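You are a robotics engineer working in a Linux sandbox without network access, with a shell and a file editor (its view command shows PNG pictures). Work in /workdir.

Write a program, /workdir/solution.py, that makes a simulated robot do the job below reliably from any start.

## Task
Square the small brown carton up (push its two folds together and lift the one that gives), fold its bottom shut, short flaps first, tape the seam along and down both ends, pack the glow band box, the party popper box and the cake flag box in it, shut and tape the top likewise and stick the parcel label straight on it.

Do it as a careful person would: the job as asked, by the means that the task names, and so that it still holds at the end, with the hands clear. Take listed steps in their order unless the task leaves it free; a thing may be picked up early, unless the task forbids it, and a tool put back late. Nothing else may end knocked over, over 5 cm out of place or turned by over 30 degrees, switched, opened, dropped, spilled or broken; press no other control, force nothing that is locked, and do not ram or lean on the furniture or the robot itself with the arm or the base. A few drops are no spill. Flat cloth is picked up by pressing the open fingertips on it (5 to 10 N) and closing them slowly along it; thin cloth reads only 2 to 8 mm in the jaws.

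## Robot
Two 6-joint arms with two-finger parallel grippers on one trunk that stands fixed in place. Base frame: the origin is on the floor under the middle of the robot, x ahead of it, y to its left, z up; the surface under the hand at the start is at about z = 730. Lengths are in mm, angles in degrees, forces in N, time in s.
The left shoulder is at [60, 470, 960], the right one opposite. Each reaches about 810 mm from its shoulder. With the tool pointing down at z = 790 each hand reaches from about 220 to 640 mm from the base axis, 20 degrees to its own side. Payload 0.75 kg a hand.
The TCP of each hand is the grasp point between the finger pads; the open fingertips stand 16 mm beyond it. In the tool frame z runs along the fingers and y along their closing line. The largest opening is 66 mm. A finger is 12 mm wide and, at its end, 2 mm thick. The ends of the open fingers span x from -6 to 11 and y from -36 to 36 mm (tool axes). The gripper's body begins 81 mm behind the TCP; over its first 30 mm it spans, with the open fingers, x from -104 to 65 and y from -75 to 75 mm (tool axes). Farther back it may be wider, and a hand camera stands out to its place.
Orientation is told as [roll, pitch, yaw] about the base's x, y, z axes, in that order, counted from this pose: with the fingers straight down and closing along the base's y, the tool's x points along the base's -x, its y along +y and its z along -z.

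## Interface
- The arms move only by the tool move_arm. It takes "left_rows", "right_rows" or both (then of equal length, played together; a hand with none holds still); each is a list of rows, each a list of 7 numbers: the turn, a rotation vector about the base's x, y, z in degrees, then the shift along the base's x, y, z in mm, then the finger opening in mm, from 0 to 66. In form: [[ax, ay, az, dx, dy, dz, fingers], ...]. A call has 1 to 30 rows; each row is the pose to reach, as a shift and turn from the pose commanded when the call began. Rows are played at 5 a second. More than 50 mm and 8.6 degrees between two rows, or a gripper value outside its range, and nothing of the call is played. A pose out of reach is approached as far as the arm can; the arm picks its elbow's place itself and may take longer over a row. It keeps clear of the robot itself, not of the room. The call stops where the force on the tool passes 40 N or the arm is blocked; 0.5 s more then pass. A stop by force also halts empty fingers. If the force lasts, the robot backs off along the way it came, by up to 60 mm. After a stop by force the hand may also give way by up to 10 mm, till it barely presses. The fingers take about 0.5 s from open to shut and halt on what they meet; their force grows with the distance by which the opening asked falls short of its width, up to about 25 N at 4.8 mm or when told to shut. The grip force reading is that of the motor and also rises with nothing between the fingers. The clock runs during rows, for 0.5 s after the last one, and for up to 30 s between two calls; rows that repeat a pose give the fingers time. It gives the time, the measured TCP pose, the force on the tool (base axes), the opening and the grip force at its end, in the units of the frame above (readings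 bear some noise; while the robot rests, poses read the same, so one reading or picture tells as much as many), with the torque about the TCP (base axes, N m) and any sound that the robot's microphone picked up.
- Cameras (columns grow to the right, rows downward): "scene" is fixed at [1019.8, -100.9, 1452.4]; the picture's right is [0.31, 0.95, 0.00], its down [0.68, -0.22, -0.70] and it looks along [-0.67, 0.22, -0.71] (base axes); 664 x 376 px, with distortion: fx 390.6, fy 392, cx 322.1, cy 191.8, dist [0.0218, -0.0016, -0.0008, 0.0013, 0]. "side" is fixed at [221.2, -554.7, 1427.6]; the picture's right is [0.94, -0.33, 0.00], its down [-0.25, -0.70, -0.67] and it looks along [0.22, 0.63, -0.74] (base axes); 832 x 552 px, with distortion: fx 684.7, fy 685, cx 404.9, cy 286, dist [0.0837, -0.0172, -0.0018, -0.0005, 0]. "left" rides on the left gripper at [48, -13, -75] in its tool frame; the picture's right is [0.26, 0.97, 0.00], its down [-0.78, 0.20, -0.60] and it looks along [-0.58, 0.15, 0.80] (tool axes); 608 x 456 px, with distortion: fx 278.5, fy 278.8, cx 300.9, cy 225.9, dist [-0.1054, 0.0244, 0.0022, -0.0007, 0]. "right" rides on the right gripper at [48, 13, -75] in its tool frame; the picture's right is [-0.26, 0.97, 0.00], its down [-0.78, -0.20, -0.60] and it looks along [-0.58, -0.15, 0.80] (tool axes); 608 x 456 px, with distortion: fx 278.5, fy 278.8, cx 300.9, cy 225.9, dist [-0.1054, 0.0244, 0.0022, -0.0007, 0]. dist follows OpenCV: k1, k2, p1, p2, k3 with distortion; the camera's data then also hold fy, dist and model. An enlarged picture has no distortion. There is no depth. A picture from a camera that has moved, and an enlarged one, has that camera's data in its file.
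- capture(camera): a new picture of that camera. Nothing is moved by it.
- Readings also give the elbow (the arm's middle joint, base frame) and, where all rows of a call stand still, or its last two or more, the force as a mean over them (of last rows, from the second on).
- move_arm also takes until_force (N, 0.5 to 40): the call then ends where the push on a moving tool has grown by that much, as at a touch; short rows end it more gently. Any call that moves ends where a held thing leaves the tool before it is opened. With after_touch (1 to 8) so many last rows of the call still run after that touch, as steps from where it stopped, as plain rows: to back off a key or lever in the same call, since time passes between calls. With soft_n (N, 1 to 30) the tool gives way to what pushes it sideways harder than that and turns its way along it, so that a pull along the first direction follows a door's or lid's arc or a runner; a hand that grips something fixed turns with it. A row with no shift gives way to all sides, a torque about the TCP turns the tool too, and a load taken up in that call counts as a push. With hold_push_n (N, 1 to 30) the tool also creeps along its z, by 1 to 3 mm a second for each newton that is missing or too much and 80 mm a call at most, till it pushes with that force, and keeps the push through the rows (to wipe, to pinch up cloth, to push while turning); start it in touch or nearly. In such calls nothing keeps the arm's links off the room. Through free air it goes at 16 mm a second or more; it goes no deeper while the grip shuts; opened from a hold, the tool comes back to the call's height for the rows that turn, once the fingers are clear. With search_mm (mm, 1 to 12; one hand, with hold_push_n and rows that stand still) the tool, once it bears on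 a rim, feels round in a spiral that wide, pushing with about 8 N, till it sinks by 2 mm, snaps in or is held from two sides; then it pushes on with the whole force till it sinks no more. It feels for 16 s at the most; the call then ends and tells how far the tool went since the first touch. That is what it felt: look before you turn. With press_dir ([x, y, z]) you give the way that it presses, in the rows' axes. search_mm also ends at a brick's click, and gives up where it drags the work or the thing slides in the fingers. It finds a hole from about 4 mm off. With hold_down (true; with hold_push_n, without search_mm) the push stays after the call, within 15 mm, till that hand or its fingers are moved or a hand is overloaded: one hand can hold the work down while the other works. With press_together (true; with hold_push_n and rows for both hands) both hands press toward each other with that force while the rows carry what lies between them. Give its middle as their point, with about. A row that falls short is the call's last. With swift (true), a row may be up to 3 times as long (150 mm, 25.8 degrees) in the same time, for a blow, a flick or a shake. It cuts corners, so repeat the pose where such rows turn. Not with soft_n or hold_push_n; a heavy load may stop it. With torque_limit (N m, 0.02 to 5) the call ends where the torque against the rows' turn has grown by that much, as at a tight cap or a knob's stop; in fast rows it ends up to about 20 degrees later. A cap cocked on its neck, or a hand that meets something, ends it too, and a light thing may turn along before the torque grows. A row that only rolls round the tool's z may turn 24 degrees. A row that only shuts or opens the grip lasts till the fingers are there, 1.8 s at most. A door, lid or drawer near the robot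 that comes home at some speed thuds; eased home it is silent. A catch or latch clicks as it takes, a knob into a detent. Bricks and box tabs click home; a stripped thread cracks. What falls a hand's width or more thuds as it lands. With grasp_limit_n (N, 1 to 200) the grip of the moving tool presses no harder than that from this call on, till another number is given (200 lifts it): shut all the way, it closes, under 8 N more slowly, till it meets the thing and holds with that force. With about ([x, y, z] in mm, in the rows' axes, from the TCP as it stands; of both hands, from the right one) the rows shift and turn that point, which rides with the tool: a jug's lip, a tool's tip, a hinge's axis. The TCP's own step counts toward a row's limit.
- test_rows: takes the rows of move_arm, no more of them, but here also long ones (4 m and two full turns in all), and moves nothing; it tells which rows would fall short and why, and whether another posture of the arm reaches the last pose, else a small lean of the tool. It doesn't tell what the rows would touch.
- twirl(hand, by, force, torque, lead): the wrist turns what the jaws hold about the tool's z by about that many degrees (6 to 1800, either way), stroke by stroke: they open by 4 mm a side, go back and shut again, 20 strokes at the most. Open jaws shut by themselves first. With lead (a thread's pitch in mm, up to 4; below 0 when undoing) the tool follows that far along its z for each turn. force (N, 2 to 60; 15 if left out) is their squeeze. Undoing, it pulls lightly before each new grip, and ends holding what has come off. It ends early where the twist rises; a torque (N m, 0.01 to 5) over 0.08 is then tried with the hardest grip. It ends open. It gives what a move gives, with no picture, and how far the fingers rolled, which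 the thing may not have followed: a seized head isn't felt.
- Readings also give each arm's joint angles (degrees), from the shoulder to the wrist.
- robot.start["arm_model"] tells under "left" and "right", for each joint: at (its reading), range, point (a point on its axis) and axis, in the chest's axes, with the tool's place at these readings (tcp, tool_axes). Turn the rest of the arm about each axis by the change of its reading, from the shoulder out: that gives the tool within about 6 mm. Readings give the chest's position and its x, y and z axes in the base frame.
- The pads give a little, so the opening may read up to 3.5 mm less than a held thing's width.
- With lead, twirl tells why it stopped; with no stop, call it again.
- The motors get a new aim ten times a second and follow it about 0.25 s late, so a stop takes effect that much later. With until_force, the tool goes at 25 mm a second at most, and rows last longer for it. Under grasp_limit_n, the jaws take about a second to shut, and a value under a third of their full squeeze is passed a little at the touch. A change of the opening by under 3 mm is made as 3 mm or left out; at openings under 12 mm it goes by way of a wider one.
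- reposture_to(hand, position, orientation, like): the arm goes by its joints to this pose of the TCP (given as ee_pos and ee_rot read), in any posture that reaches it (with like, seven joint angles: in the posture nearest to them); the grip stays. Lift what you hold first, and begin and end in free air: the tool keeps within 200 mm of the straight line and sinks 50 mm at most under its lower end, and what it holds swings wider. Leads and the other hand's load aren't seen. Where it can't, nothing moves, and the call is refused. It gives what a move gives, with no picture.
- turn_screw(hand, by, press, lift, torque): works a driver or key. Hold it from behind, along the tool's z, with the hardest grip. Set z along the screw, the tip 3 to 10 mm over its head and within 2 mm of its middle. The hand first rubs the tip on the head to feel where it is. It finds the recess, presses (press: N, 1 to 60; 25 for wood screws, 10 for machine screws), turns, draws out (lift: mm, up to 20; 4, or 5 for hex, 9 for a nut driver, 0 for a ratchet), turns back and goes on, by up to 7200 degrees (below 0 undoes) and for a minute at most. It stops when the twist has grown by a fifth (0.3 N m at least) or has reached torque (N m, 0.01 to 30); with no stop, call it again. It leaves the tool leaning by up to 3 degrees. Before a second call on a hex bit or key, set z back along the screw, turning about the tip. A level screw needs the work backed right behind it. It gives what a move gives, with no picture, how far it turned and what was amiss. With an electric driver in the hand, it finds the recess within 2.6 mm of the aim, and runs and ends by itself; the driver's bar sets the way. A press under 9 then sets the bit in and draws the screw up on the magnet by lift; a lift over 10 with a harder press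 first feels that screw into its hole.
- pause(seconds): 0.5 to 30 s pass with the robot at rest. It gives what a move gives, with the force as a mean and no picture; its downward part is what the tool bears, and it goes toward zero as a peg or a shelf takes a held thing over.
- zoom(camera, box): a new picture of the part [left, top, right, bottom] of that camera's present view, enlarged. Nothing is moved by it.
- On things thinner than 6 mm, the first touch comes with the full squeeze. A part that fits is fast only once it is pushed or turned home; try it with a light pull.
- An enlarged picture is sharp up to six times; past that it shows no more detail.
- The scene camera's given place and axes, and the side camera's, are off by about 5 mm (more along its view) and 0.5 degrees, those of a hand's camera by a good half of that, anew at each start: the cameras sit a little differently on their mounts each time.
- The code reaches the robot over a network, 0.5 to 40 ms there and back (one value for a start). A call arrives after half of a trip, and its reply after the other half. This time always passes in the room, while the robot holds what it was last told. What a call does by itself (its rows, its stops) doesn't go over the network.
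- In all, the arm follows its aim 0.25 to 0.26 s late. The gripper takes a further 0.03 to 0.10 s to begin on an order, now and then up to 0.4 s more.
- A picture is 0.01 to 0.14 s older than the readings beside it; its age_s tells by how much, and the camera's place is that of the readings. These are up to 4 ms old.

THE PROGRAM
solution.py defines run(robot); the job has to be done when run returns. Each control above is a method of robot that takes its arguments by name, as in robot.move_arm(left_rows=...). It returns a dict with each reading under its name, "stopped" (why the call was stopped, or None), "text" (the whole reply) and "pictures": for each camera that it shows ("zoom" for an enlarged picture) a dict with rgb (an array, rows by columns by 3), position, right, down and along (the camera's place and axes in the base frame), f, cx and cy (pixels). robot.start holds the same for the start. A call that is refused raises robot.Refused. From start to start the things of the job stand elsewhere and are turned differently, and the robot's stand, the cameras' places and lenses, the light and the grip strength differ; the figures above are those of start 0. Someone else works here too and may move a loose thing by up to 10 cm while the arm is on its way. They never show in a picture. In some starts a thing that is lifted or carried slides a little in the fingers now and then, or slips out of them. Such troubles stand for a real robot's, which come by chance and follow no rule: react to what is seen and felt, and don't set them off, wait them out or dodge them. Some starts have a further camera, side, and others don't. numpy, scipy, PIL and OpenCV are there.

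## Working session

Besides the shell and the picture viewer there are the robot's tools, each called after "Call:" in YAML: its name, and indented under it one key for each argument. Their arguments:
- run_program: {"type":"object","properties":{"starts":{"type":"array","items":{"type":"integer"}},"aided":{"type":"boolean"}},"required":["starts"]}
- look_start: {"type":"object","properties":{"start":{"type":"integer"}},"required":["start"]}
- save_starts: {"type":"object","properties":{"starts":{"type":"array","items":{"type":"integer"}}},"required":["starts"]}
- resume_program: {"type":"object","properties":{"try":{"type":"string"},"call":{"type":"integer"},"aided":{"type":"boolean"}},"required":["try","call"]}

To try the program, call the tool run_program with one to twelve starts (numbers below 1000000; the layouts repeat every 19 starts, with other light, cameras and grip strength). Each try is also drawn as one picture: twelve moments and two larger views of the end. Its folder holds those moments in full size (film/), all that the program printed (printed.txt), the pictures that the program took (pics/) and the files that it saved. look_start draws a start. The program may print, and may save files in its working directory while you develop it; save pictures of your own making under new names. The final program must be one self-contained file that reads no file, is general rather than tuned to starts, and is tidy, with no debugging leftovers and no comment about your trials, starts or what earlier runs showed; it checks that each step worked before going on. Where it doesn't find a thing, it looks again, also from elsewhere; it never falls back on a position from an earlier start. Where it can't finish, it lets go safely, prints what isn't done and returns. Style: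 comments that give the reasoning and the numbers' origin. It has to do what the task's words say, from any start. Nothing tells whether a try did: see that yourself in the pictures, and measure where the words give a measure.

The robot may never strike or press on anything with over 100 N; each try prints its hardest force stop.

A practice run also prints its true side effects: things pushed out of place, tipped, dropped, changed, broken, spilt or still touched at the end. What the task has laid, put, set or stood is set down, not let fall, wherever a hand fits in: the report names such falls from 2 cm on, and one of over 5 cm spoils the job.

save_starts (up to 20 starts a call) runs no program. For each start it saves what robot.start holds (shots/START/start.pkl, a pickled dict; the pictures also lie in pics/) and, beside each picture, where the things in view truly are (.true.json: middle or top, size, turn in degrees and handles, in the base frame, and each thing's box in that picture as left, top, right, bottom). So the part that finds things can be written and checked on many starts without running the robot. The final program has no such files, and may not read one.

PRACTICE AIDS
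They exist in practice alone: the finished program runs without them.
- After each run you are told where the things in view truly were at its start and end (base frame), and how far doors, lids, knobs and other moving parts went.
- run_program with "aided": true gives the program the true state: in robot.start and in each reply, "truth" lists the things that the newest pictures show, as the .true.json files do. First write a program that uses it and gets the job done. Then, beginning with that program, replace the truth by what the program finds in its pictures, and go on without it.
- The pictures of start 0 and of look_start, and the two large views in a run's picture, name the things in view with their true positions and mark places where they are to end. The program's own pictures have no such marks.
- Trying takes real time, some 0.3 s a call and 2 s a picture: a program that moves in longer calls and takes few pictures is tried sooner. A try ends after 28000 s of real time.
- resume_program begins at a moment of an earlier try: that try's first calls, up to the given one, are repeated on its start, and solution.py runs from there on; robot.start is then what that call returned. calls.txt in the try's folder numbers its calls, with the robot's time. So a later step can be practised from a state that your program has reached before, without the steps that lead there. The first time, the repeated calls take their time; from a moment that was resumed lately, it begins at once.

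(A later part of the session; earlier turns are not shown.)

```bash
cd /workdir/w; sed -n 400,770p job.py
```

```text
            part, end = np.clip(by, min(0, 45 - line), max(0, 135 - line)), vec(*place[:2], start.c[2])
            self.approach(at(start.c, line, half + 15, 0, 40))
            self.move([at(start.c, line, half + 12)], step=20)
            self.move([at(start.c, line, half, 7)], step=6)
            self.move([at(start.c + k * (end - start.c), line + k * part, half, 7) for k in np.linspace(0, 1, 10)], step=20, twist=5)
            self.move([at(end, line + part, half), at(end, line + part, half + 10), at(end, line + part, half + 8, 0, 40)], step=12)
            self.see_carton(place=end, az=start.az + part)
            by -= self.carton.az - start.az
            if abs(by) < 5 and norm(self.carton.place - place[:2]) < 20:
                self.note('carton', self.carton.but(az=self.carton.az % 180))
                return
        raise Trouble('the carton does not turn')

    def turn_round(self):
        self.shove(SPOT, 264 - self.carton.az)

    # ------------------------------------------------------------ flaps

    def fold_short(self):
        carton, u = self.carton, self.carton.u
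        deepest = 130 if carton.lower else 135

        def at(angle, reach, tilt, out=0., up=0.):
            stop = {}
            for h, s in SIDE.items():
                place = carton.c + s * u * (111.7 + out - reach * sin(angle) + 1.75 * cos(angle)) \
                    + Z * (46.2 + up + reach * cos(angle) + 1.75 * sin(angle))
                stop[h] = (*tip(place, tool(-s * sin(tilt) * u - cos(tilt) * Z, u), (0, -s * 35, 16)), 66)
            return stop

        self.approach(at(0, 55, 15, 25, 50))
        self.move([at(0, 55, 15, 15)])
        self.settle(*HANDS)
        self.move([at(a, np.interp(a, [0, 60], [55, 38]), np.interp(a, [60, 135], [15, 22]))
                   for a in [*range(0, 121, 15), deepest]] + [at(deepest, 38, 22)] * 5, step=8)
        self.move([at(a, 38, 20) for a in (120, 100, 80, 60)] + [at(30, 70, 15, 20, 60)], step=15)
        self.see_carton(upper=(62, carton.upper[1], 62, carton.upper[3]))

    def shut(self):
        def edge(h, inward, up=0., out=0., force=0., folded=0., flap_force=0., over=None):
            across, R, outer = flap_hand(h, carton.az, 56, folded)
            normal, hinge = across * cos(folded) + Z * sin(folded), carton.c + 50.3 * Z + 76.7 * across
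            place = hinge + SIDE[h] * (110 + out) * carton.u + (up - 1) * Z - inward * across
            opening = 66 if over is None else min(66, (hinge - place) @ normal - 10.25 - over)
            contact = vec(15.2, -outer * (opening / 2 + 12), -17)
            push = wrench(-force * Z, R @ contact) + wrench(-flap_force * normal, R @ vec(0, outer * opening / 2, 0))
            return {h: (*tip(place, R, contact), opening, push)}

        def both(*where, **how):
            return {**edge('left', *where, **how), **edge('right', *where, **how)}

        def withdraw(h):
            (p, R), opening = self.goal(h), self.grip[h]
            self.move([{h: (p + 5 * Z, R, opening + 12, 0 * Z)}, {h: (p + 8 * Z - 65 * R[:, 2], R, opening + 16)}], step=10)
            self.shift(h, 60 * Z)

        def near(angle, force=0., up=0.):
            across, R, _ = flap_hand('right', carton.az, 22, (angle - 90) * .6)
            normal = across * cos(angle) + Z * sin(angle)
            place = carton.c - 35 * carton.u + across * (76.7 - 52 * sin(angle)) + Z * (50.3 + 52 * cos(angle) + up)
            return {'right': (*tip(place + 1.75 * normal, R, (7, 0, 16)), 0, -force * unit(normal + Z))}

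        def far(angle, force=0., out=0., up=0.):
            across, R, outer = flap_hand('left', carton.az, 35, 0, far=True)
            normal, reach = across * cos(angle) + Z * sin(angle), np.interp(angle, [0, 90], [55, 43])
            place = carton.c + 80 * carton.u + across * (76.7 - reach * sin(angle)) + Z * (50.3 + reach * cos(angle) + up)
            return {'left': (*tip(place + (1.75 + out) * normal, R, (7, outer * 33, 16)), 66, -force * normal)}

        carton = self.carton
        self.approach(both(54, 46, 50))
        self.move([both(54, 46, 3), both(74, 44)], step=15)
        self.settle(*HANDS)
        self.move([both(74, 10, force=3), both(74, 0, force=7), both(74, 0, force=13)], step=6)
        self.move([both(74, force=13, folded=a, flap_force=np.interp(a, [0, 40], [1, 3]), over=np.interp(a, [0, 40, 62], [0, 5, 10]))
                   for a in (10, 20, 30, 40, 50, 56, 62)], step=6, twist=4)
        withdraw('right')
        self.see_carton(['right'], upper=(88, carton.upper[1], 86, 60))
        carton = self.carton
        self.approach(near(55, up=50))
        self.move([near(55, up=10)], step=25)
        self.move([near(60, 3), near(72, 7)], step=5)
        withdraw('left')
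        self.move([near(80, 10), near(90, 20)], step=5)
        self.note('carton', carton.but(upper=(90, carton.upper[1], 90, 90)))
        self.approach(far(-10, 0, 20, 50))
        self.move([far(-10, 0, 15)], step=25)
        self.move([far(a, np.interp(a, [0, 40, 90], [1, 6, 14])) for a in range(0, 91, 10)], step=6)
        self.move([hold_stop(carton, 0, 20, 35), near(90), near(90, up=20)], step=8)
        self.shift('right', 70 * Z - 70 * carton.u)
        self.move([hold_stop(carton, 0, 20)])
        self.see_carton(['right'], upper=(90, 90, 90, 90))

    # ------------------------------------------------------------ tape

    def wind(self, tool_down_to):
        """Turn the wrist with the gun hanging under the upright tool, where its weight keeps it on its stop."""
        q = solve('right', vec(370, -400, 1030), DOWN)
        for roll in (self.aim['right'][5], tool_down_to):
            self.travel({'right': np.r_[q[:5], roll]})

    def take_gun(self):
        h = 'right'
        for attempt in range(5):
            before = self.things['tape gun']
            gun = self.see('tape gun', h, before.yaw)
            if self.gun_home is None or attempt == 0 and norm(gun.centre - before.centre) > 35:
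                self.gun_home = gun
            gun = reachable_gun(gun)
            p, R = gun_grasp(gun)
            self.approach({h: (p + 70 * Z, R, 66)})
            if not self.still_there('tape gun', h):
                continue
            self.move([{h: (p + 35 * Z, R, 50)}, {h: (p,)}], step=12)
            self.settle(h)
            self.move([{h: (p, R, 0)}] * 5, grasp_limit_n=14)
            if 17 < self.width(h) < 29:
                self.held_gun = HeldGun.hanging(HeldGun.STOP)
                self.load[h], self.room['tape gun'] = self.held_gun.balls(), []
                try:
                    self.move([{h: (gun_grasp(gun, a)[0] + 10 * Z,)} for a in (10, 20, 30, 40, 55)], step=12)
                    self.move([{h: ()}] * 3 + [{h: (gun_grasp(gun, 70)[0] + 10 * Z,)}], step=12, grasp_limit_n=200)
                    self.shift(h, 50 * Z - 40 * unit((p - shoulder(h)) * (X + Y)))
                    if self.width(h) > 17:
                        return
                except Dropped:
                    pass
                self.load[h] = None
                self.note('tape gun', gun)
            self.move([{h: (None, None, 50)}] * 3)
            self.shift(h, 70 * Z)
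        raise Trouble('the tape gun can not be picked up')

    def put_gun(self):
        h, gun = 'right', reachable_gun(self.gun_home)
        p, R = gun_grasp(gun, 55)
        self.wind(solve(h, p, R)[5])
        self.approach({h: (p + 60 * Z, R, 0)})
        self.move([{h: (p + 25 * Z,)}] + [{h: (gun_grasp(gun, a)[0],)} for a in range(50, -1, -10)], step=11)
        self.settle(h)
        self.move([{h: (None, None, 50)}] * 3)
        self.load[h] = None
        self.shift(h, 90 * Z)
        self.note('tape gun', gun)

    def tape_half(self):
        for _ in range(4):
            carton = self.carton
            if not self.push['left'].any():
                self.approach(hold_stop(carton, 65))
                self.move([hold_stop(carton, 12), hold_stop(carton, 0, 5), hold_stop(carton, 0, 20)], step=6)
                self.note('carton', carton.but(upper=(90, 90, 90, 90)))
            self.take_gun()
            for _ in range(3):
                if not self.aim_gun() or self.strip():
                    break
            self.put_gun()
            self.go('left', self.goal('left')[0] + 3 * Z, push=0 * Z, step=6)
            self.shift('left', 70 * Z)
            tape = tape_along(self.see_carton(), self.carton)
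            if tape[8:12].all():
                self.note('carton', self.carton.but(upper=(90, 90, 90, 90), taped=True))
                if tape[7:14].all():
                    return
        raise Trouble('the tape does not stick')

    def gun_at(self, along, up, slope, force=0 * Z, az=None):
        """The roller's axis so far along the seam and over the carton's upper face, bound for the right end."""
        carton = self.carton
        return gun_stop(self.held_gun, carton.c + along * carton.u + (52.5 + up) * Z, (az or carton.az) + 180, slope, force)

    def aim_gun(self):
        h, ready = 'right', self.gun_at(-90, 50, 15)
        if self.aim[h][5] < 60:
            self.wind(solve(h, *ready[h][:2])[5])
        self.approach(ready)
        self.move([ready])
        seen = fit_held_gun([self.picture(k) for k in HANDS], self.pose(h))
        if seen and seen.hang > 42:
            self.held_gun = HeldGun.hanging(seen.hang, 0, *(seen.centre @ seen.R)[::2])
        return seen and seen.hang > 42

    def strip(self):
        h, at, u = 'right', self.gun_at, self.carton.u
        self.move([at(15, 40, 15)], step=25)
        self.settle(h)
        self.heard = []
        self.move([at(15, 12, 15), at(15, -10, 15, -7 * Z)], step=4)
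        self.move([at(-104, -10, 15, -7 * Z)], step=6)
        on_top, self.heard = self.heard.count('rip') > 2 and 'snap' not in self.heard, []
        self.move([at(-112, 2, 15, -6 * Z), at(-138.5, 5, 12), at(-138.5, -14, 5)], step=4, twist=3)
        wall = -125.5
        for _ in range(4):
            self.move([{**at(wall, -14, 5, 9 * u), 'left': (None, None, None, -20 * Z - 4 * u)}], step=3)
            p, R = self.pose(h)
            off = (p + R @ self.held_gun.at(Gun.ROLLER) - self.carton.c) @ u - wall
            wall += min(off, 4)
            if abs(off) < 1.5:
                break
        self.move([at(wall, -56, 5, 9 * u)], step=4)
        on_wall = self.heard.count('rip') > 1
        self.move([{**at(wall - 20, -56, 5), 'left': (None, None, None, -20 * Z)}, at(wall - 110, -20, 10, az=min(self.carton.az, 84))], step=8)
        self.shift(h, 40 * u + 90 * Z)
        return on_top and on_wall

    # ------------------------------------------------------------ packing

    def spread(self):
        carton = self.carton

        def at(out, z):
            return {h: (*tip(carton.c + s * out * carton.v + z * Z, lean(carton.az + 90 + 90 * s, 30), (2, 0, 16)), 0)
                    for h, s in SIDE.items()}

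        self.approach(at(58, 155))
        self.move([at(60, 100)], step=15)
        self.move([at(75, 100), at(100, 98), at(100, 98), at(100, 98)], step=6)
        self.move([at(60, 100), at(60, 155)], step=15)
        self.see_carton(upper=(0, -8, 0, -8))

    def pack(self, name):
        h, along, across, tilt, pitch, ahead = self.PACKING[name]
        (length, width, height), carton = BOXES[name], self.carton
        inside = turn(-tilt * carton.u) @ lean(carton.az + 90 + 90 * SIDE[h], pitch)
        roll = solve(h, carton.c + along * carton.u + 100 * Z, inside)[5]

        def facing(box):
            options = [(solve(h, box.centre + 20 * Z, lean(az, pitch)), az) for az in (box.yaw, box.yaw + 180)]
            return min(options, key=lambda o: 999 if comfort(h, o[0]) < 0 else abs(o[0][5] - roll))[1]

        for _ in range(5):
            box = self.see(name, h, facing(self.things[name]) + 180)
            R = lean(facing(box), pitch)
            p = box.centre + (height / 2 - 1) * Z - ahead * heading(facing(box))
            middle = (box.centre - p) @ R
            self.approach({h: (p + 50 * Z, R, 66)})
            self.go(h, p + 30 * Z, g=min(66, width + 20))
            self.settle(h)
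            if not self.still_there(name, h):
                self.shift(h, 40 * Z)
                continue
            self.go(h, p, step=8)
            self.go(h, g=0, grasp_limit_n=12)
            self.go(h)
            if abs(self.width(h) - width) < 6:
                self.load[h] = moved(np.array(lattice(np.linspace(-1, 1, 7) * (length / 2 - 20), [0], [0], 27), float),
                                     middle, R.T @ box.R)
                self.room[name] = []
                try:
                    self.go(h, p + 170 * Z, step=20)
                    if self.width(h) > width - 8:
                        break
                except Dropped:
                    pass
                self.load[h] = None
                self.note(name, box)
            self.move([{h: (None, None, 66)}] * 3)
            self.shift(h, 60 * Z)
        else:
            raise Trouble(f'the {name} can not be picked up')

        floor = TABLE + 9 + width / 2 * abs(sin(tilt)) + height / 2 * cos(tilt)
        clear = np.clip(along, length / 2 - 95, 95 - length / 2)

        def at(shift, up, opening=0):
            return {h: (*tip(vec(*carton.place, floor + up) + shift * carton.u + across * carton.v, inside, middle), opening)}

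        self.approach(at(clear, 185))
        self.picture(OTHER[h])
        self.move([at(clear, 55)], step=15)
        self.move([at(along, 50), at(along, 0)], step=8)
        self.move([at(along, 0, width + 8)] * 3)
        self.load[h] = None
        self.move([at(along, 25, width + 8), at(clear, 35, width + 8), at(clear, 185, width + 8)], step=12, grasp_limit_n=200)
        self.see_carton(steep=True)

    # ------------------------------------------------------------ label

    def label_places(self, carton):
        """The free edge's place and the label's direction for a label lengthwise on either long flap."""
        for side in (1, -1):
            for az in (carton.az + 180, carton.az):
                for shift in (0, 15):
                    yield carton.c + 52.5 * Z + side * 35 * carton.v - (57 + shift) * heading(az), az

    def laying_room(self, carton, edge, az, grasp, flipped):
        way = [label_stop(edge, az, grasp, along, up, 0, 18) for along, up in (self.LAY[0], self.LAY[-1])]
        way.append(label_stop(edge, az, grasp, 14, 8, 10, 18, back=35))
        if any(q is None or q[4] < 14 for q in (solve('left', *stop['left'][:2]) for stop in way)):
            return -99
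        dabs = [{**way[1], **dab_stop(edge + reach * heading(az), 0)} for reach in (62, 97)]
        return min(self.ease(way + dabs, flipped, ('carton',)), self.ease(way, flipped, blocks=carton.blocks(), fingers=False) + 10)

    def laying(self, carton, grasp):
        """The room, the wrist's side, the free edge's place and the label's direction for the best way to lay it."""
        options = [(min(15, self.laying_room(carton, *place, grasp, flipped)), flipped, *place)
                   for place in self.label_places(carton) for flipped in (['left'], [])]
        return max(options, key=lambda option: option[0])

    def label_plan(self, label):
        edge, plans = label.at((-57, 0, 0)), []
        cartons = [self.carton] + [self.carton.but(place=(x, 10), az=az) for x in (380, 410) for az in (50, 70, 90, 110)]
        for grasp in itertools.product((0, 15, -15, 30, -30, 45, -45, 60, -60, 70, -70), (90, -90)):
            way = [label_stop(edge, label.yaw, grasp, -20, up) for up in (60, 6)]
            way += [label_stop(edge, label.yaw, grasp, *stop) for stop in self.PEEL]
            room, flipped = max((min(self.ease(way, flipped, ('label feeder',)), 15), flipped) for flipped in (['left'], []))
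            if room > 3 and min(solve('left', *stop['left'][:2])[4] for stop in way) > 14:
                for carton in cartons:
                    cost = abs(grasp[0]) / 15 + (carton is not self.carton) * (3 + abs(carton.az - self.carton.az) / 30)
                    plans.append((min(room, self.laying(carton, grasp)[0]) - cost, grasp, flipped, carton))
                if max(plan[0] for plan in plans) > 8:
                    break
        if not plans:
            raise Trouble('the label is out of reach')
        return max(plans, key=lambda plan: plan[0])[1:]

    def label(self):
        h = 'left'
        label = self.things['label feeder']
        label = self.see('label feeder', h, 90).label()
        grasp, flipped, carton = self.label_plan(label)
        if carton is not self.carton:
            self.shove(carton.place, carton.az - self.carton.az)
        edge = label.at((-57, 0, 0))
        self.approach(label_stop(edge, label.yaw, grasp, -20, 60), flipped)
        self.move([label_stop(edge, label.yaw, grasp, -20, 6), label_stop(edge, label.yaw, grasp, -10, 6)], step=10)
        self.settle(h)
        self.picture(h)
        self.move([label_stop(edge, label.yaw, grasp, *self.PEEL[0])], step=6)
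        self.move([label_stop(edge, label.yaw, grasp, *self.PEEL[0], 0)] * 4)
        self.move([label_stop(edge, label.yaw, grasp, *stop, 0) for stop in self.PEEL], step=6)
        p, R = self.goal(h)
        droop = [p + (reach + 10) * heading(label.yaw) - reach * .65 * Z + side * heading(label.yaw + 90)
                 for reach in (30, 60, 90) for side in (-20, 20)]
        self.load[h] = np.c_[(np.array(droop) - p) @ R, np.full(6, 22)]
        self.picture(h)

        _, flipped, edge, az = self.laying(self.carton, grasp)
        ahead = heading(az)

        def at(along, up, opening=0, back=0.):
            return label_stop(edge, az, grasp, along, up, opening, 18, back)

        def dab(reach):
            self.move([dab_stop(edge + reach * ahead, up, force) for up, force in ((12, 0), (0, 3), (0, 8), (12, 0))], step=6)

        self.approach(at(*self.LAY[0]), flipped)
        self.move([at(*self.LAY[1])], step=10)
        self.settle(h)
        self.picture(h)
        self.watch({'right': self.station('right', edge + 57 * ahead, 300, -90, 35)})
        self.move([at(*stop) for stop in self.LAY[2:]], step=4)
        self.approach(dab_stop(edge + 97 * ahead, 50))
        dab(97)
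        dab(62)
        self.move([at(14, 8, 10)] * 3 + [at(14, 8, 10, 35)], step=4)
        self.load[h] = None
        self.move([at(14, 50, 10, 90)], step=15)
        dab(17)
        self.move([dab_stop(edge + 17 * ahead, 70)])
        self.see_carton(steep=True)


def run(robot):
    packer = Packer(robot)
    for name, step in packer.steps():
        step()
```

```bash
cd /workdir/w; cat core.py
```

```text
import copy
import functools
import itertools
import re
import numpy as np, cv2
from scipy.spatial.transform import Rotation
from scipy.optimize import least_squares
from scipy import sparse
from scipy.spatial.distance import cdist
from scipy.sparse.csgraph import connected_components

HANDS = ('left', 'right')
SIDE = {'left': 1, 'right': -1}
OTHER = {'left': 'right', 'right': 'left'}
X, Y, Z = np.eye(3)
DOWN = np.diag([-1., 1, -1])
TABLE = 730.


class Trouble(Exception):
    """A step did not work."""


class Stopped(Trouble):
    """The robot ended a move early."""


class Dropped(Trouble):
    """What a hand carried has left it."""


def turn(vector):
    return Rotation.from_rotvec(np.asarray(vector, float), degrees=True).as_matrix()


def rotvec(R):
    return Rotation.from_matrix(R).as_rotvec(degrees=True)


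def Rx(a):
    c, s = cos(a), sin(a)
    return np.array([[1, 0, 0], [0, c, -s], [0, s, c]])


def Ry(a):
    c, s = cos(a), sin(a)
    return np.array([[c, 0, s], [0, 1, 0], [-s, 0, c]])


def Rz(a):
    c, s = cos(a), sin(a)
    return np.array([[c, -s, 0], [s, c, 0], [0, 0, 1]])


def cos(a):
    return np.cos(np.radians(a))


def sin(a):
    return np.sin(np.radians(a))


def atan2(y, x):
    return np.degrees(np.arctan2(y, x))


def wrap(a, period=360.):
    return (a + period / 2) % period - period / 2


def norm(v):
    return float(np.linalg.norm(v))


def unit(v):
    return np.asarray(v, float) / norm(v)


def vec(*values):
    return np.array(values, float)


def heading(az):
    return vec(cos(az), sin(az), 0)


def lean(az, tilt, roll=0.):
    return Rz(az) @ Ry(-tilt) @ DOWN @ Rz(roll)


def tip(place, R, at=(0, 0, 16)):
    """The TCP pose that brings the point `at` of the tool to a place."""
    return place - R @ vec(*at), R


def tool(z, y):
    z = unit(z)
    y = unit(y - z * (z @ y))
    return np.column_stack([np.cross(y, z), y, z])


SIGN = {'left': -1, 'right': 1}
LIMITS = np.array([[-175, 175], [-104, 70], [2, 178], [-175, 175], [-105, 126], [-175, 175]], float)
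STIFFNESS = np.array([3.6, 7., 5.5, 1.3, 2., .25])
UPPER, KINK, FORE, HAND = np.hypot(60, 300), atan2(60, 300), 300., 199.7


def shoulder(h):
    return vec(60, -470 * SIGN[h], 960)


def links(h, q):
    s = SIGN[h]
    upper = Rz(s * q[0]) @ Ry(q[1])
    fore = upper @ Ry(q[2])
    elbow = shoulder(h) + upper @ vec(60, 0, 300)
    wrist = elbow + FORE * fore[:, 2]
    R = fore @ Rz(s * q[3]) @ Ry(q[4]) @ Rz(s * q[5])
    return elbow, wrist, wrist + HAND * R[:, 2], R


def forward(h, q):
    return links(h, q)[2:]


def inverse(h, p, R, near=None):
    s = SIGN[h]
    w = p - HAND * R[:, 2] - shoulder(h)
    c = (w @ w - UPPER ** 2 - FORE ** 2) / (2 * UPPER * FORE)
    if abs(c) > 1:
        return None
    bend, waist = np.degrees(np.arccos(c)), atan2(w[1], w[0])
    rise = atan2(np.hypot(w[0], w[1]), w[2]) - atan2(FORE * sin(bend), UPPER + FORE * c)
    M = (Rz(waist) @ Ry(rise + bend)).T @ R
    q = vec(s * waist, rise - KINK, bend + KINK, s * atan2(M[1, 2], M[0, 2]),
            np.degrees(np.arccos(np.clip(M[2, 2], -1, 1))), s * atan2(M[2, 1], -M[2, 0]))
    if near is None:
        return q
    return min((near + wrap(o - near) for o in (q, flip(q))), key=lambda o: np.abs(o - near).sum())


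def flip(q):
    """The same tool pose with the wrist bent the other way."""
    return wrap(q * vec(1, 1, 1, 1, -1, 1) + vec(0, 0, 0, 180, 0, 180))


def solve(h, p, R, flipped=False):
    q = inverse(h, p, R)
    return flip(q) if flipped and q is not None else q


def wrench(force, at=(0, 0, 0)):
    return np.r_[force, np.cross(at, force) / 1000]


def give(h, q, push):
    if not np.any(push):
        return np.zeros(6)
    p, R = forward(h, q)
    moved = [forward(h, q + step) for step in np.eye(6) * .01]
    levers = np.array([np.r_[(p1 - p) / 1000, np.radians(rotvec(R1 @ R.T))] for p1, R1 in moved]) / np.radians(.01)
    return levers @ push / STIFFNESS


def margin(q):
    return -180. if q is None else float(min((q - LIMITS[:, 0]).min(), (LIMITS[:, 1] - q).min()))


class Arms:
    def __init__(self, robot):
        self.robot, self.last = robot, robot.start
        self.offset = {h: np.zeros(6) for h in HANDS}
        self.friction = {h: np.ones(6) for h in HANDS}
        self.sag = {h: np.zeros(6) for h in HANDS}
        self.grip = {h: self.last[h + '_width'] for h in HANDS}
        self.load = dict.fromkeys(HANDS)
        self.aim, self.push, self.sent, self.sense, self.trim = {}, {}, {}, {}, {}
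        self.heard = []
        for h in HANDS:
            self.adopt(h)

    def call(self, name, **arguments):
        try:
            self.last = getattr(self.robot, name)(**arguments)
        except self.robot.Refused as refusal:
            raise Trouble(f'the robot refused a move: {refusal}')
        self.heard += ' '.join(re.findall(r'heard: (.*)', self.last['text'])).replace(',', ' ').split()
        return self.last['stopped']

    def reading(self, h):
        coarse = np.delete(np.array(self.last[h + '_joint angles'], float), 2)
        R = Rotation.from_euler('xyz', self.last[h + '_ee_rot'], degrees=True).as_matrix() @ DOWN
        fine = inverse(h, np.array(self.last[h + '_ee_pos'], float), R, coarse)
        return coarse if fine is None or np.abs(fine - coarse).max() > .5 else fine

    def joints(self, h):
        return self.reading(h) + self.offset[h]

    def pose(self, h):
        return forward(h, self.joints(h))

    def goal(self, h):
        return forward(h, self.aim[h])

    def error(self, h):
        return self.pose(h)[0] - self.goal(h)[0]

    def width(self, h):
        return self.last[h + '_width']

    def adopt(self, h):
        self.aim[h], self.sent[h] = self.joints(h), self.reading(h)
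        self.sense[h], self.trim[h], self.push[h] = np.zeros(6), np.zeros(6), np.zeros(6)

    def correct(self, h, offset):
        self.aim[h], self.offset[h] = self.aim[h] + offset - self.offset[h], offset

    def lag(self, h, q, sense):
        out = np.hypot(*(links(h, q)[1] - shoulder(h))[:2])
        middle = vec(0, .11 + .0023 * out, .385, 0, .075, 0) + self.sag[h]
        band = vec(.205, .62 + .00077 * out, .505, .3, .295, .3) * self.friction[h]
        return middle - sense * band + self.trim[h]

    def gauge(self):
        home, lags, model = dict(self.aim), [], []
        for side in (1, -1):
            self.play([{h: (home[h] + side * t, self.grip[h], np.zeros(6)) for h in HANDS}
                       for t in (-1, -.5, 0, .5, 1, 1.3, 1.5, 1.5)])
            lags.append({h: self.reading(h) - self.sent[h] for h in HANDS})
            model.append({h: self.lag(h, self.aim[h], side) for h in HANDS})
        for h in HANDS:
            self.friction[h] *= np.clip((lags[1][h] - lags[0][h]) / (model[1][h] - model[0][h]), .4, 2)
            self.sag[h] += np.clip((lags[0][h] + lags[1][h] - model[0][h] - model[1][h]) / 2, -.4, .4)

    def jump(self, h, q):
        sense, self.trim[h] = np.sign(q - self.aim[h]), np.zeros(6)
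        sent = q - self.offset[h] - self.lag(h, q, sense)
        p, R = forward(h, sent)
        stopped = self.call('reposture_to', hand=h, position=p.tolist(), like=np.insert(sent, 2, 0).tolist(),
                            orientation=Rotation.from_matrix(R @ DOWN).as_euler('xyz', degrees=True).tolist())
        self.aim[h], self.sent[h], self.sense[h] = q, sent, sense
        if stopped or np.abs(self.joints(h) - q).max() > 6:
            self.adopt(h)
            raise Stopped(f'the {h} arm did not take its posture')

    def plan(self, way, step, twist):
        hands = [h for h in HANDS if any(h in stop for stop in way)]
        now = {h: (*self.goal(h), self.grip[h], self.push[h]) for h in hands}
        q, rows = dict(self.aim), []
        for stop in way:
            to = {h: [a if b is None else b for a, b in zip(now[h], (*stop.get(h, ()), *[None] * 4))] for h in hands}
            for h in hands:
                to[h][3] = to[h][3] if len(to[h][3]) == 6 else wrench(to[h][3])
            spin = {h: rotvec(to[h][1] @ now[h][1].T) for h in hands}
            count = int(max(max(norm(to[h][0] - now[h][0]) / step, norm(spin[h]) / twist,
                                norm(to[h][3] - now[h][3]) / 4) for h in hands) - 1e-6) + 1
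            for t in np.arange(1, count + 1) / count:
                for h in hands:
                    p = now[h][0] + t * (to[h][0] - now[h][0])
                    q[h] = inverse(h, p, turn(t * spin[h]) @ now[h][1], q[h])
                    if q[h] is None or margin(q[h] - self.offset[h]) < 1:
                        raise Trouble(f'the {h} arm does not reach {np.round(p)}')
                rows.append({h: (q[h], *(now[h][k] + t * (to[h][k] - now[h][k]) for k in (2, 3))) for h in hands})
            now = to
        return rows

    def play(self, rows, **options):
        hands = list(rows[0])
        sent, sense, steps = dict(self.sent), dict(self.sense), []
        wish = {h: self.aim[h] + give(h, self.aim[h], self.push[h]) for h in hands}
        for row in rows:
            before = dict(sent)
            for h, (q, _, push) in row.items():
                q = q + give(h, q, push)
                sense[h] = np.clip(sense[h] + (q - wish[h]) / .05, -1, 1)
                wish[h], sent[h] = q, q - self.offset[h] - self.lag(h, q, sense[h])
            ends = [(forward(h, before[h]), forward(h, sent[h])) for h in hands]
            parts = int(max(max(norm(b[0] - a[0]) / 48, norm(rotvec(b[1] @ a[1].T)) / 8.3) for a, b in ends)) + 1
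            for t in np.arange(1, parts + 1) / parts:
                steps.append({h: (before[h] + t * (sent[h] - before[h]), sense[h], *row[h]) for h in hands})
        held = {h: (self.sent[h], self.sense[h], self.aim[h], self.grip[h], self.push[h]) for h in HANDS}
        for _ in range(len(steps) // 30 + 6):
            batch, arguments = steps[:30], {}
            for h in batch[0]:
                p0, R0 = forward(h, self.sent[h])
                poses = [(*forward(h, s[h][0]), s[h][3]) for s in batch]
                arguments[h + '_rows'] = [np.r_[rotvec(R @ R0.T), p - p0, np.clip(g, 0, 66)].tolist() for p, R, g in poses]
            stopped = self.call('move_arm', **arguments, **options)
            if stopped:
                for h in HANDS:
                    self.adopt(h)
                if 'left the tool' not in stopped:
                    raise Stopped(stopped)
                if any(self.load[h] is not None and self.width(h) < 8 for h in HANDS):
                    raise Dropped(stopped)
                row = re.search(r'row (\d+)', stopped)
                steps = [{**held, **s} for s in steps[min(int(row.group(1)) if row else 1, len(steps)) - 1:]]
                continue
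            for h in batch[0]:
                self.sent[h], self.sense[h], self.aim[h], self.grip[h], self.push[h] = batch[-1][h]
            steps = steps[30:]
            if not steps:
                return
        raise Stopped('the move was ended again and again')

    def move(self, way, step=40., twist=7., **options):
        self.play(self.plan(way, step, twist), **options)

    def go(self, h, p=None, R=None, g=None, push=None, **options):
        self.move([{h: (p, R, g, push)}], **options)

    def shift(self, h, by, **options):
        self.go(h, self.goal(h)[0] + by, **options)

    def settle(self, *hands, within=.7, tries=2):
        for _ in range(tries):
            back, there = {}, {}
            for h in hands:
                if within < norm(self.error(h)) < 8:
                    miss = self.aim[h] - self.joints(h)
                    side = np.where(self.sense[h] < 0, -1., 1.)
                    again = (miss * side < -.03) | (np.abs(self.sense[h]) < 1)
                    self.trim[h] = self.trim[h] - np.clip(miss, -.6, .6)
                    back[h] = (self.aim[h] - .4 * side * again, self.grip[h], self.push[h])
                    there[h] = (self.aim[h], self.grip[h], self.push[h])
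            if back:
                self.play([back, back, there])
```

```bash
cd /workdir/w; cat room.py; cat vz.py
```

```text
# ---------------------------------------------------------------- shapes

class Block:
    """A box: its middle, axes and size."""

    def __init__(self, centre, R, size):
        self.centre, self.R, self.half = vec(*centre), R, vec(*size) / 2

    @property
    def yaw(self):
        return atan2(self.R[1, 0], self.R[0, 0])

    def at(self, point):
        return self.centre + self.R @ vec(*point)

    def part(self, centre, size):
        return Block(self.at(centre), self.R, size)

    def moved(self, shift, R):
        thing = copy.copy(self)
        thing.centre, thing.R = self.centre + shift, R @ self.R
        return thing

    def blocks(self):
        return [self]


class Feeder(Block):
    """The label feeder; its x runs from the label's free edge into it."""

    def __init__(self, centre, R):
        super().__init__(centre, R, (118, 120, 75))

    def label(self):
        return self.part((-26, 0, 37.7), (114, 76, .2))

    def blocks(self):
        return [self, self.label()]


class Gun(Block):
    """The tape gun; its x runs from the handle to the nose and its z along the roll's axis."""

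    ROLL, ROLLER, WEIGHT = (38, 8.5, 0), (141.5, -50.5, 0), (35, -5, 0)

    def __init__(self, centre, R):
        super().__init__(centre, R, (307, 125, 58))

    def blocks(self):
        return [self.part((69, 0, 0), (170, 125, 58)), self.part((-88, -17, 0), (132, 22, 32))]

    def balls(self):
        parts = lattice(range(-140, -20, 20), [-17], [0], 15) + lattice([141.5], [-50.5], (-17, 0, 17), 13)
        parts += [(38 + 36 * cos(a), 8.5 + 36 * sin(a), z, 18) for a in range(0, 360, 30) for z in (-10, 10)]
        parts += lattice([131], [-28], (-17, 0, 17), 10) + [(110, -40, -20, 12), (80, -35, -20, 12)]
        return moved(np.array(parts, float), self.centre, self.R)


class HeldGun(Gun):
    """The gun between the pads. Its weight swings it about the closing line till its tail meets the gripper."""

    STOP = 48.5

    @classmethod
    def hanging(cls, angle, pry=0., along=63., across=8.):
        """The gun in the tool's axes: swung by an angle, pried against the pads, and slid between them."""
        R = Ry(-angle) @ Rx(180) @ Rz(pry)
        return cls(R @ vec(along, 16.5, across), R)

    @property
    def hang(self):
        return atan2(self.R[2, 0], self.R[0, 0])


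class Carton:
    """The carton as twelve plates. Its long walls run along u, which points left; v points away from the robot.

    shear is the angle between its walls (2 when flat), upper holds the angles of the left, far, right and near
    flap of the end that is up (or that faces the robot while it lies), and lower is that of the other end's flaps."""

    def __init__(self, place, az, lying=False, shear=90., upper=(0, 0, 0, 0), lower=0., taped=False):
        self.place, self.az, self.lying = vec(*place[:2]), az, lying
        self.shear, self.upper, self.lower, self.taped = shear, vec(*upper), lower, taped
        self.u, self.v = heading(az), heading(az - 90)
        self.c = vec(*self.place, TABLE + (3.5 + 75 * sin(shear) if lying else 52 if lower else 126))

    def but(self, **changes):
        names = 'place', 'az', 'lying', 'shear', 'upper', 'lower', 'taped'
        return Carton(**{**{name: getattr(self, name) for name in names}, **changes})

    @property
    def centre(self):
        return self.c

    def moved(self, shift, R):
        return self.but(place=self.place + shift[:2], az=self.az + rotvec(R)[2])

    def blocks(self):
        """Inside it measures 220 x 150 x 101; the card is 3.5 thick and the flaps are 76 long."""
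        R, x, y = Rz(self.az - 90) @ Ry(-90 * self.lying), 75 * sin(self.shear), 75 * cos(self.shear)
        corners = np.array([(-x, 110 + y, 0), (x, 110 - y, 0), (x, -110 - y, 0), (-x, y - 110, 0)]) @ R.T
        up, plates = R[:, 2], []
        for k, (a, b) in enumerate(zip(corners, np.roll(corners, -1, 0))):
            along, length, hinge = unit(b - a), norm(b - a), (46.2, 50.3)[k % 2]
            out = np.cross(up, along)
            middle = self.c + (a + b) / 2 + 1.75 * out
            plates.append(Block(middle, np.column_stack([along, out, up]), (length, 3.5, 101)))
            for end, angle in ((up, self.upper[k]), (-up, self.lower)):
                reach = cos(angle) * end - sin(angle) * out
                axes = np.column_stack([along, np.cross(reach, along), reach])
                plates.append(Block(middle + hinge * end + 38 * reach, axes, (length - 4, 3.5, 76)))
        return plates


def lattice(xs, ys, zs, radius):
    return [(x, y, z, radius) for x in xs for y in ys for z in zs]


# The gripper's body as balls in the tool's axes: rail, both cameras with their brackets, wrist.
BODY = np.array(lattice((-13, 13), np.linspace(-61, 61, 7), [-84], 16) + lattice((-66, -88), (-7, 7), (-101, -119), 16)
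                + lattice([60], (-10, 10), [-95], 12) + [(38, 0, -95, 14), (-40, 0, -115, 14)]
                + lattice([0], [0], (-120, -150, -180, -200), 36), float)
FINGER = np.array([ball for z, wide, thick in ((12, 3, 3), (0, 6, 4), (-15, 9, 6), (-32, 12, 9), (-52, 16, 10))
                   for ball in lattice((1 - wide, 1 + wide), [thick], [z], thick)], float)


def moved(balls, p, R):
    return np.c_[p + balls[:, :3] @ R.T, balls[:, 3]]


def arm_balls(h, q, opening=None, load=None):
    """An arm as balls (x, y, z, radius); without an opening the fingers are left out."""
    elbow, wrist, p, R = links(h, q)
    hand = [BODY] + [(FINGER + vec(0, opening / 2, 0, 0)) * vec(1, s, 1, 1) for s in (-1, 1) if opening is not None]
    hand = np.vstack(hand if load is None else hand + [load])
    return np.vstack([moved(hand, p, R), np.c_[np.linspace(elbow, wrist, 9), np.full(9, 38)]])


def gaps(balls, blocks):
    """For each block its distance from the nearest ball."""
    balls = balls.reshape(-1, 4)
    beyond = np.array([np.abs((balls[:, :3] - b.centre) @ b.R) - b.half for b in blocks])
    return (np.linalg.norm(np.maximum(beyond, 0), axis=2) + np.minimum(beyond.max(2), 0) - balls[:, 3]).min(1)


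def apart(a, b):
    return float((cdist(a[:, :3], b[:, :3]) - a[:, 3:] - b[:, 3]).min())


def comfort(h, q):
    """The room left in the joints, in mm or thereabouts. With the wrist over 585 from the shoulder, the
    elbow's friction alone reads as a force of 40 N and stops the arm."""
    return -200. if q is None else min(3 * (margin(q) - 5), 585 - norm(links(h, q)[1] - shoulder(h)), 2 * (abs(q[4]) - 8))


class Traveller(Arms):
    """Arms that find their way between the things of the room."""

    # A high posture on the arm's own side, where the wrist can bend over.
    HUB = vec(20, 0, 115, 0, 30, 0)

    def __init__(self, robot):
        super().__init__(robot)
        self.room = {'table': [Block((500, 0, TABLE - 50), np.eye(3), (1000, 2000, 100))],
                     'stand': [Block((28, 0, 800), np.eye(3), (300, 1240, 66))],
                     'back of the bench': [Block((800, 0, 860), np.eye(3), (300, 600, 280))]}

    def blocks(self, *without):
        return [block for name, blocks in self.room.items() if name not in without for block in blocks]

    def balls(self, h, q):
        return arm_balls(h, q, self.grip[h] if self.load[h] is not None else 66, self.load[h])

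    def ease(self, way, flipped=(), without=('table', 'carton'), blocks=None, fingers=True):
        """The least room that the stops of a way leave, toward things, each other and the joints' limits."""
        least, blocks = 99., self.blocks(*without) if blocks is None else blocks
        for stop in way:
            bodies = []
            for h, (p, R, opening, *_) in stop.items():
                q = solve(h, p, R, h in flipped)
                least = min(least, comfort(h, q))
                if q is not None:
                    bodies.append(arm_balls(h, q, opening if fingers else None))
            if bodies:
                least = min(least, gaps(np.vstack(bodies), blocks).min(), apart(*bodies) if len(bodies) > 1 else 99)
        return least

    def route(self, h, goal, other, pace):
        """Joint postures from here to the goal that keep 20 mm off all things, or as far off as the ends do."""
        start, blocks = self.aim[h], self.blocks()
        ends = [self.balls(h, q) for q in (start, goal)]
        wanted = np.minimum(gaps(np.array(ends), blocks), 20) - 1.5
        wanted_other = min(20, *(apart(end, other) for end in ends)) - 1.5

        def raised(q, by):
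            p, R = forward(h, q)
            return inverse(h, p + by, R, q)

        def detours():
            yield []
            hub = np.r_[self.HUB[:3], (start[3:] + goal[3:]) / 2]
            for by in (50 * Z, 110 * Z, 110 * Z - 60 * SIGN[h] * Y, 180 * Z - 60 * SIGN[h] * Y):
                first, last = raised(start, by), raised(goal, by)
                yield from ([first], [last], [first, last], [first, hub, last])
            chance = np.random.default_rng(0)
            for _ in range(150):
                yield [q + chance.normal(0, 1, 6) * vec(12, 12, 15, 15, 8, 20) for q in (start, (start + goal) / 2, goal)]

        for stations in detours():
            if all(margin(q) > 5 and q[4] * goal[4] > 0 and comfort(h, q) > 0 for q in stations):
                path = [start]
                for q in stations + [goal]:
                    path += list(np.linspace(path[-1], q, int(np.abs(q - path[-1]).max() / pace) + 2)[1:])
                fine = np.array([self.balls(h, (a + b) / 2) for a, b in zip(path, path[1:])] + [self.balls(h, q) for q in path])
                if (gaps(fine, blocks) > wanted).all() and apart(fine.reshape(-1, 4), other) > wanted_other:
        return None

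    def travel(self, goals, openings=None):
        """Bring one arm or both to joint postures."""
        bent = [h for h in goals if goals[h][4] * self.aim[h][4] < 0]
        if bent:
            hubs = {h: np.r_[self.HUB[:3], goals[h][3], 30 * np.sign(self.aim[h][4]), goals[h][5]] for h in bent}
            self.travel(hubs)
            for h in bent:
                self.jump(h, hubs[h] * vec(1, 1, 1, 1, -1, 1))
        for tries_left in (2, 1, 0):
            try:
                return self.play(self.journey(goals, {**self.grip, **(openings or {})}))
            except Stopped:
                if not tries_left:
                    raise

    def journey(self, goals, openings):
        pace = 7 if all(self.load[h] is None for h in goals) else 5
        for order in itertools.permutations(goals):
            at, paths = dict(self.aim), {}
            for h in order:
                paths[h] = self.route(h, goals[h], self.balls(OTHER[h], at[OTHER[h]]), pace)
                at[h] = goals[h]
            if all(path is not None for path in paths.values()):
                break
        else:
            raise Trouble('there is no free way for the arms')
        for h in goals:
            self.trim[h] = np.zeros(6)
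        lengths = [len(paths[h]) for h in order]
        for delay in (0, lengths[0] // 2, lengths[0]):
            rows = [{h: paths[h][np.clip(k - delay * n, 0, lengths[n] - 1)] for n, h in enumerate(order)}
                    for k in range(1, max(lengths[0], lengths[-1] + delay) + 1)]
            if len(order) == 1 or all(apart(*(self.balls(h, q) for h, q in row.items())) > 20 for row in rows):
                break
        return [{h: (q, openings[h] if 2 * k >= len(rows) else self.grip[h], np.zeros(6)) for h, q in row.items()}
                for k, row in enumerate(rows, 1)]

    def approach(self, stop, flipped=()):
        """Travel to a stop of a way."""
        goals = {h: solve(h, *stop[h][:2], h in flipped) for h in stop}
        for h, q in goals.items():
            if q is None or margin(q - self.offset[h]) < 2:
                raise Trouble(f'the {h} arm does not reach {np.round(stop[h][0])}')
        self.travel(goals, {h: stop[h][2] for h in stop})
"""offline vision tools"""
import pickle,glob,time,sys,os
for f in('core','room','eye','find','job'):
    if os.path.exists(f'/workdir/w/{f}.py'): exec(compile(open(f'/workdir/w/{f}.py').read(),f+'.py','exec'))
_s=open('/workdir/w/dev2.py').read(); exec(_s[_s.index('def F('):_s.index('class Spy')]); exec(_s[_s.index('def live('):_s.index('REAL=')])
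np.set_printoptions(precision=2,suppress=True,linewidth=170)
class Run:
    def __init__(s,d):
        s.d=d if os.path.exists(d) else glob.glob(f'/workdir/runs/{d}')[0]; D=pickle.load(open(s.d+'/state.pkl','rb')); s.D=D; s.name=os.path.basename(s.d)
        s.fits=live(D['fits']); s.shots={x['index']:x for x in live(D['shots'])}
        s.pics=[p for p in sorted(glob.glob(s.d+'/pics/*.png'),key=lambda p:int(os.path.basename(p).split('_')[0])) ][-len(s.shots):]
    def view(s,i):
        v=object.__new__(View); v.__dict__.update(s.shots[i]); v.free=cv2.imdecode(v.free,0); v.rgb=cv2.imread(s.pics[i-1])[...,::-1].copy()
        assert v.name in s.pics[i-1]
        if v.state['step']==0 and i<=26:
            E=s.D['states'][1][2]['offset']; o=OTHER[v.name]; q=v.readings[o]+E[o]
            v.hide(arm_balls(o,q,66)); v.hide(np.c_[np.linspace(shoulder(o),links(o,q)[0],9),np.full(9,45)])
        return v
    def views(s,f): return [s.view(i) for i in f['views']]
def runs(pat): return [Run(d) for d in sorted(glob.glob(f'/workdir/runs/{pat}')) if os.path.exists(d+'/state.pkl')]
def show(ims,cols,w=None,out='m1'):
    if w: ims=[cv2.resize(i,(w,int(i.shape[0]*w/i.shape[1])),interpolation=cv2.INTER_AREA if w<i.shape[1] else cv2.INTER_CUBIC) for i in ims]
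    ims=[i if i.ndim==3 else np.dstack([i]*3) for i in ims]; H=max(i.shape[0] for i in ims); W=max(i.shape[1] for i in ims)
    ims=[np.pad(np.clip(i,0,255).astype(np.uint8),((0,H-i.shape[0]),(0,W-i.shape[1]),(0,0))) for i in ims]; ims+=[ims[0]*0]*(-len(ims)%cols)
    cv2.imwrite(f'/workdir/w/{out}.png',np.vstack([np.hstack(ims[k:k+cols]) for k in range(0,len(ims),cols)])[...,::-1])
def draw(v,thing,col=(0,255,0),im=None,k=2):
    im=cv2.resize(v.rgb,None,fx=k,fy=k,interpolation=cv2.INTER_CUBIC) if im is None else im
    if thing is not None:
        for p in v.project(in_sight(v,*outline(thing))[:,0]): cv2.circle(im,np.int32(np.round((p+.5)*k-.5)),1,col,-1)
    return im
def crop(im,v,c,r,k=2):
    x,y=np.int32(v.project(c)*k); x=np.clip(x,0,im.shape[1]); y=np.clip(y,0,im.shape[0]); return np.pad(im,((r,r),(r,r),(0,0)))[y:y+2*r,x:x+2*r]
Carton.taped=False
```

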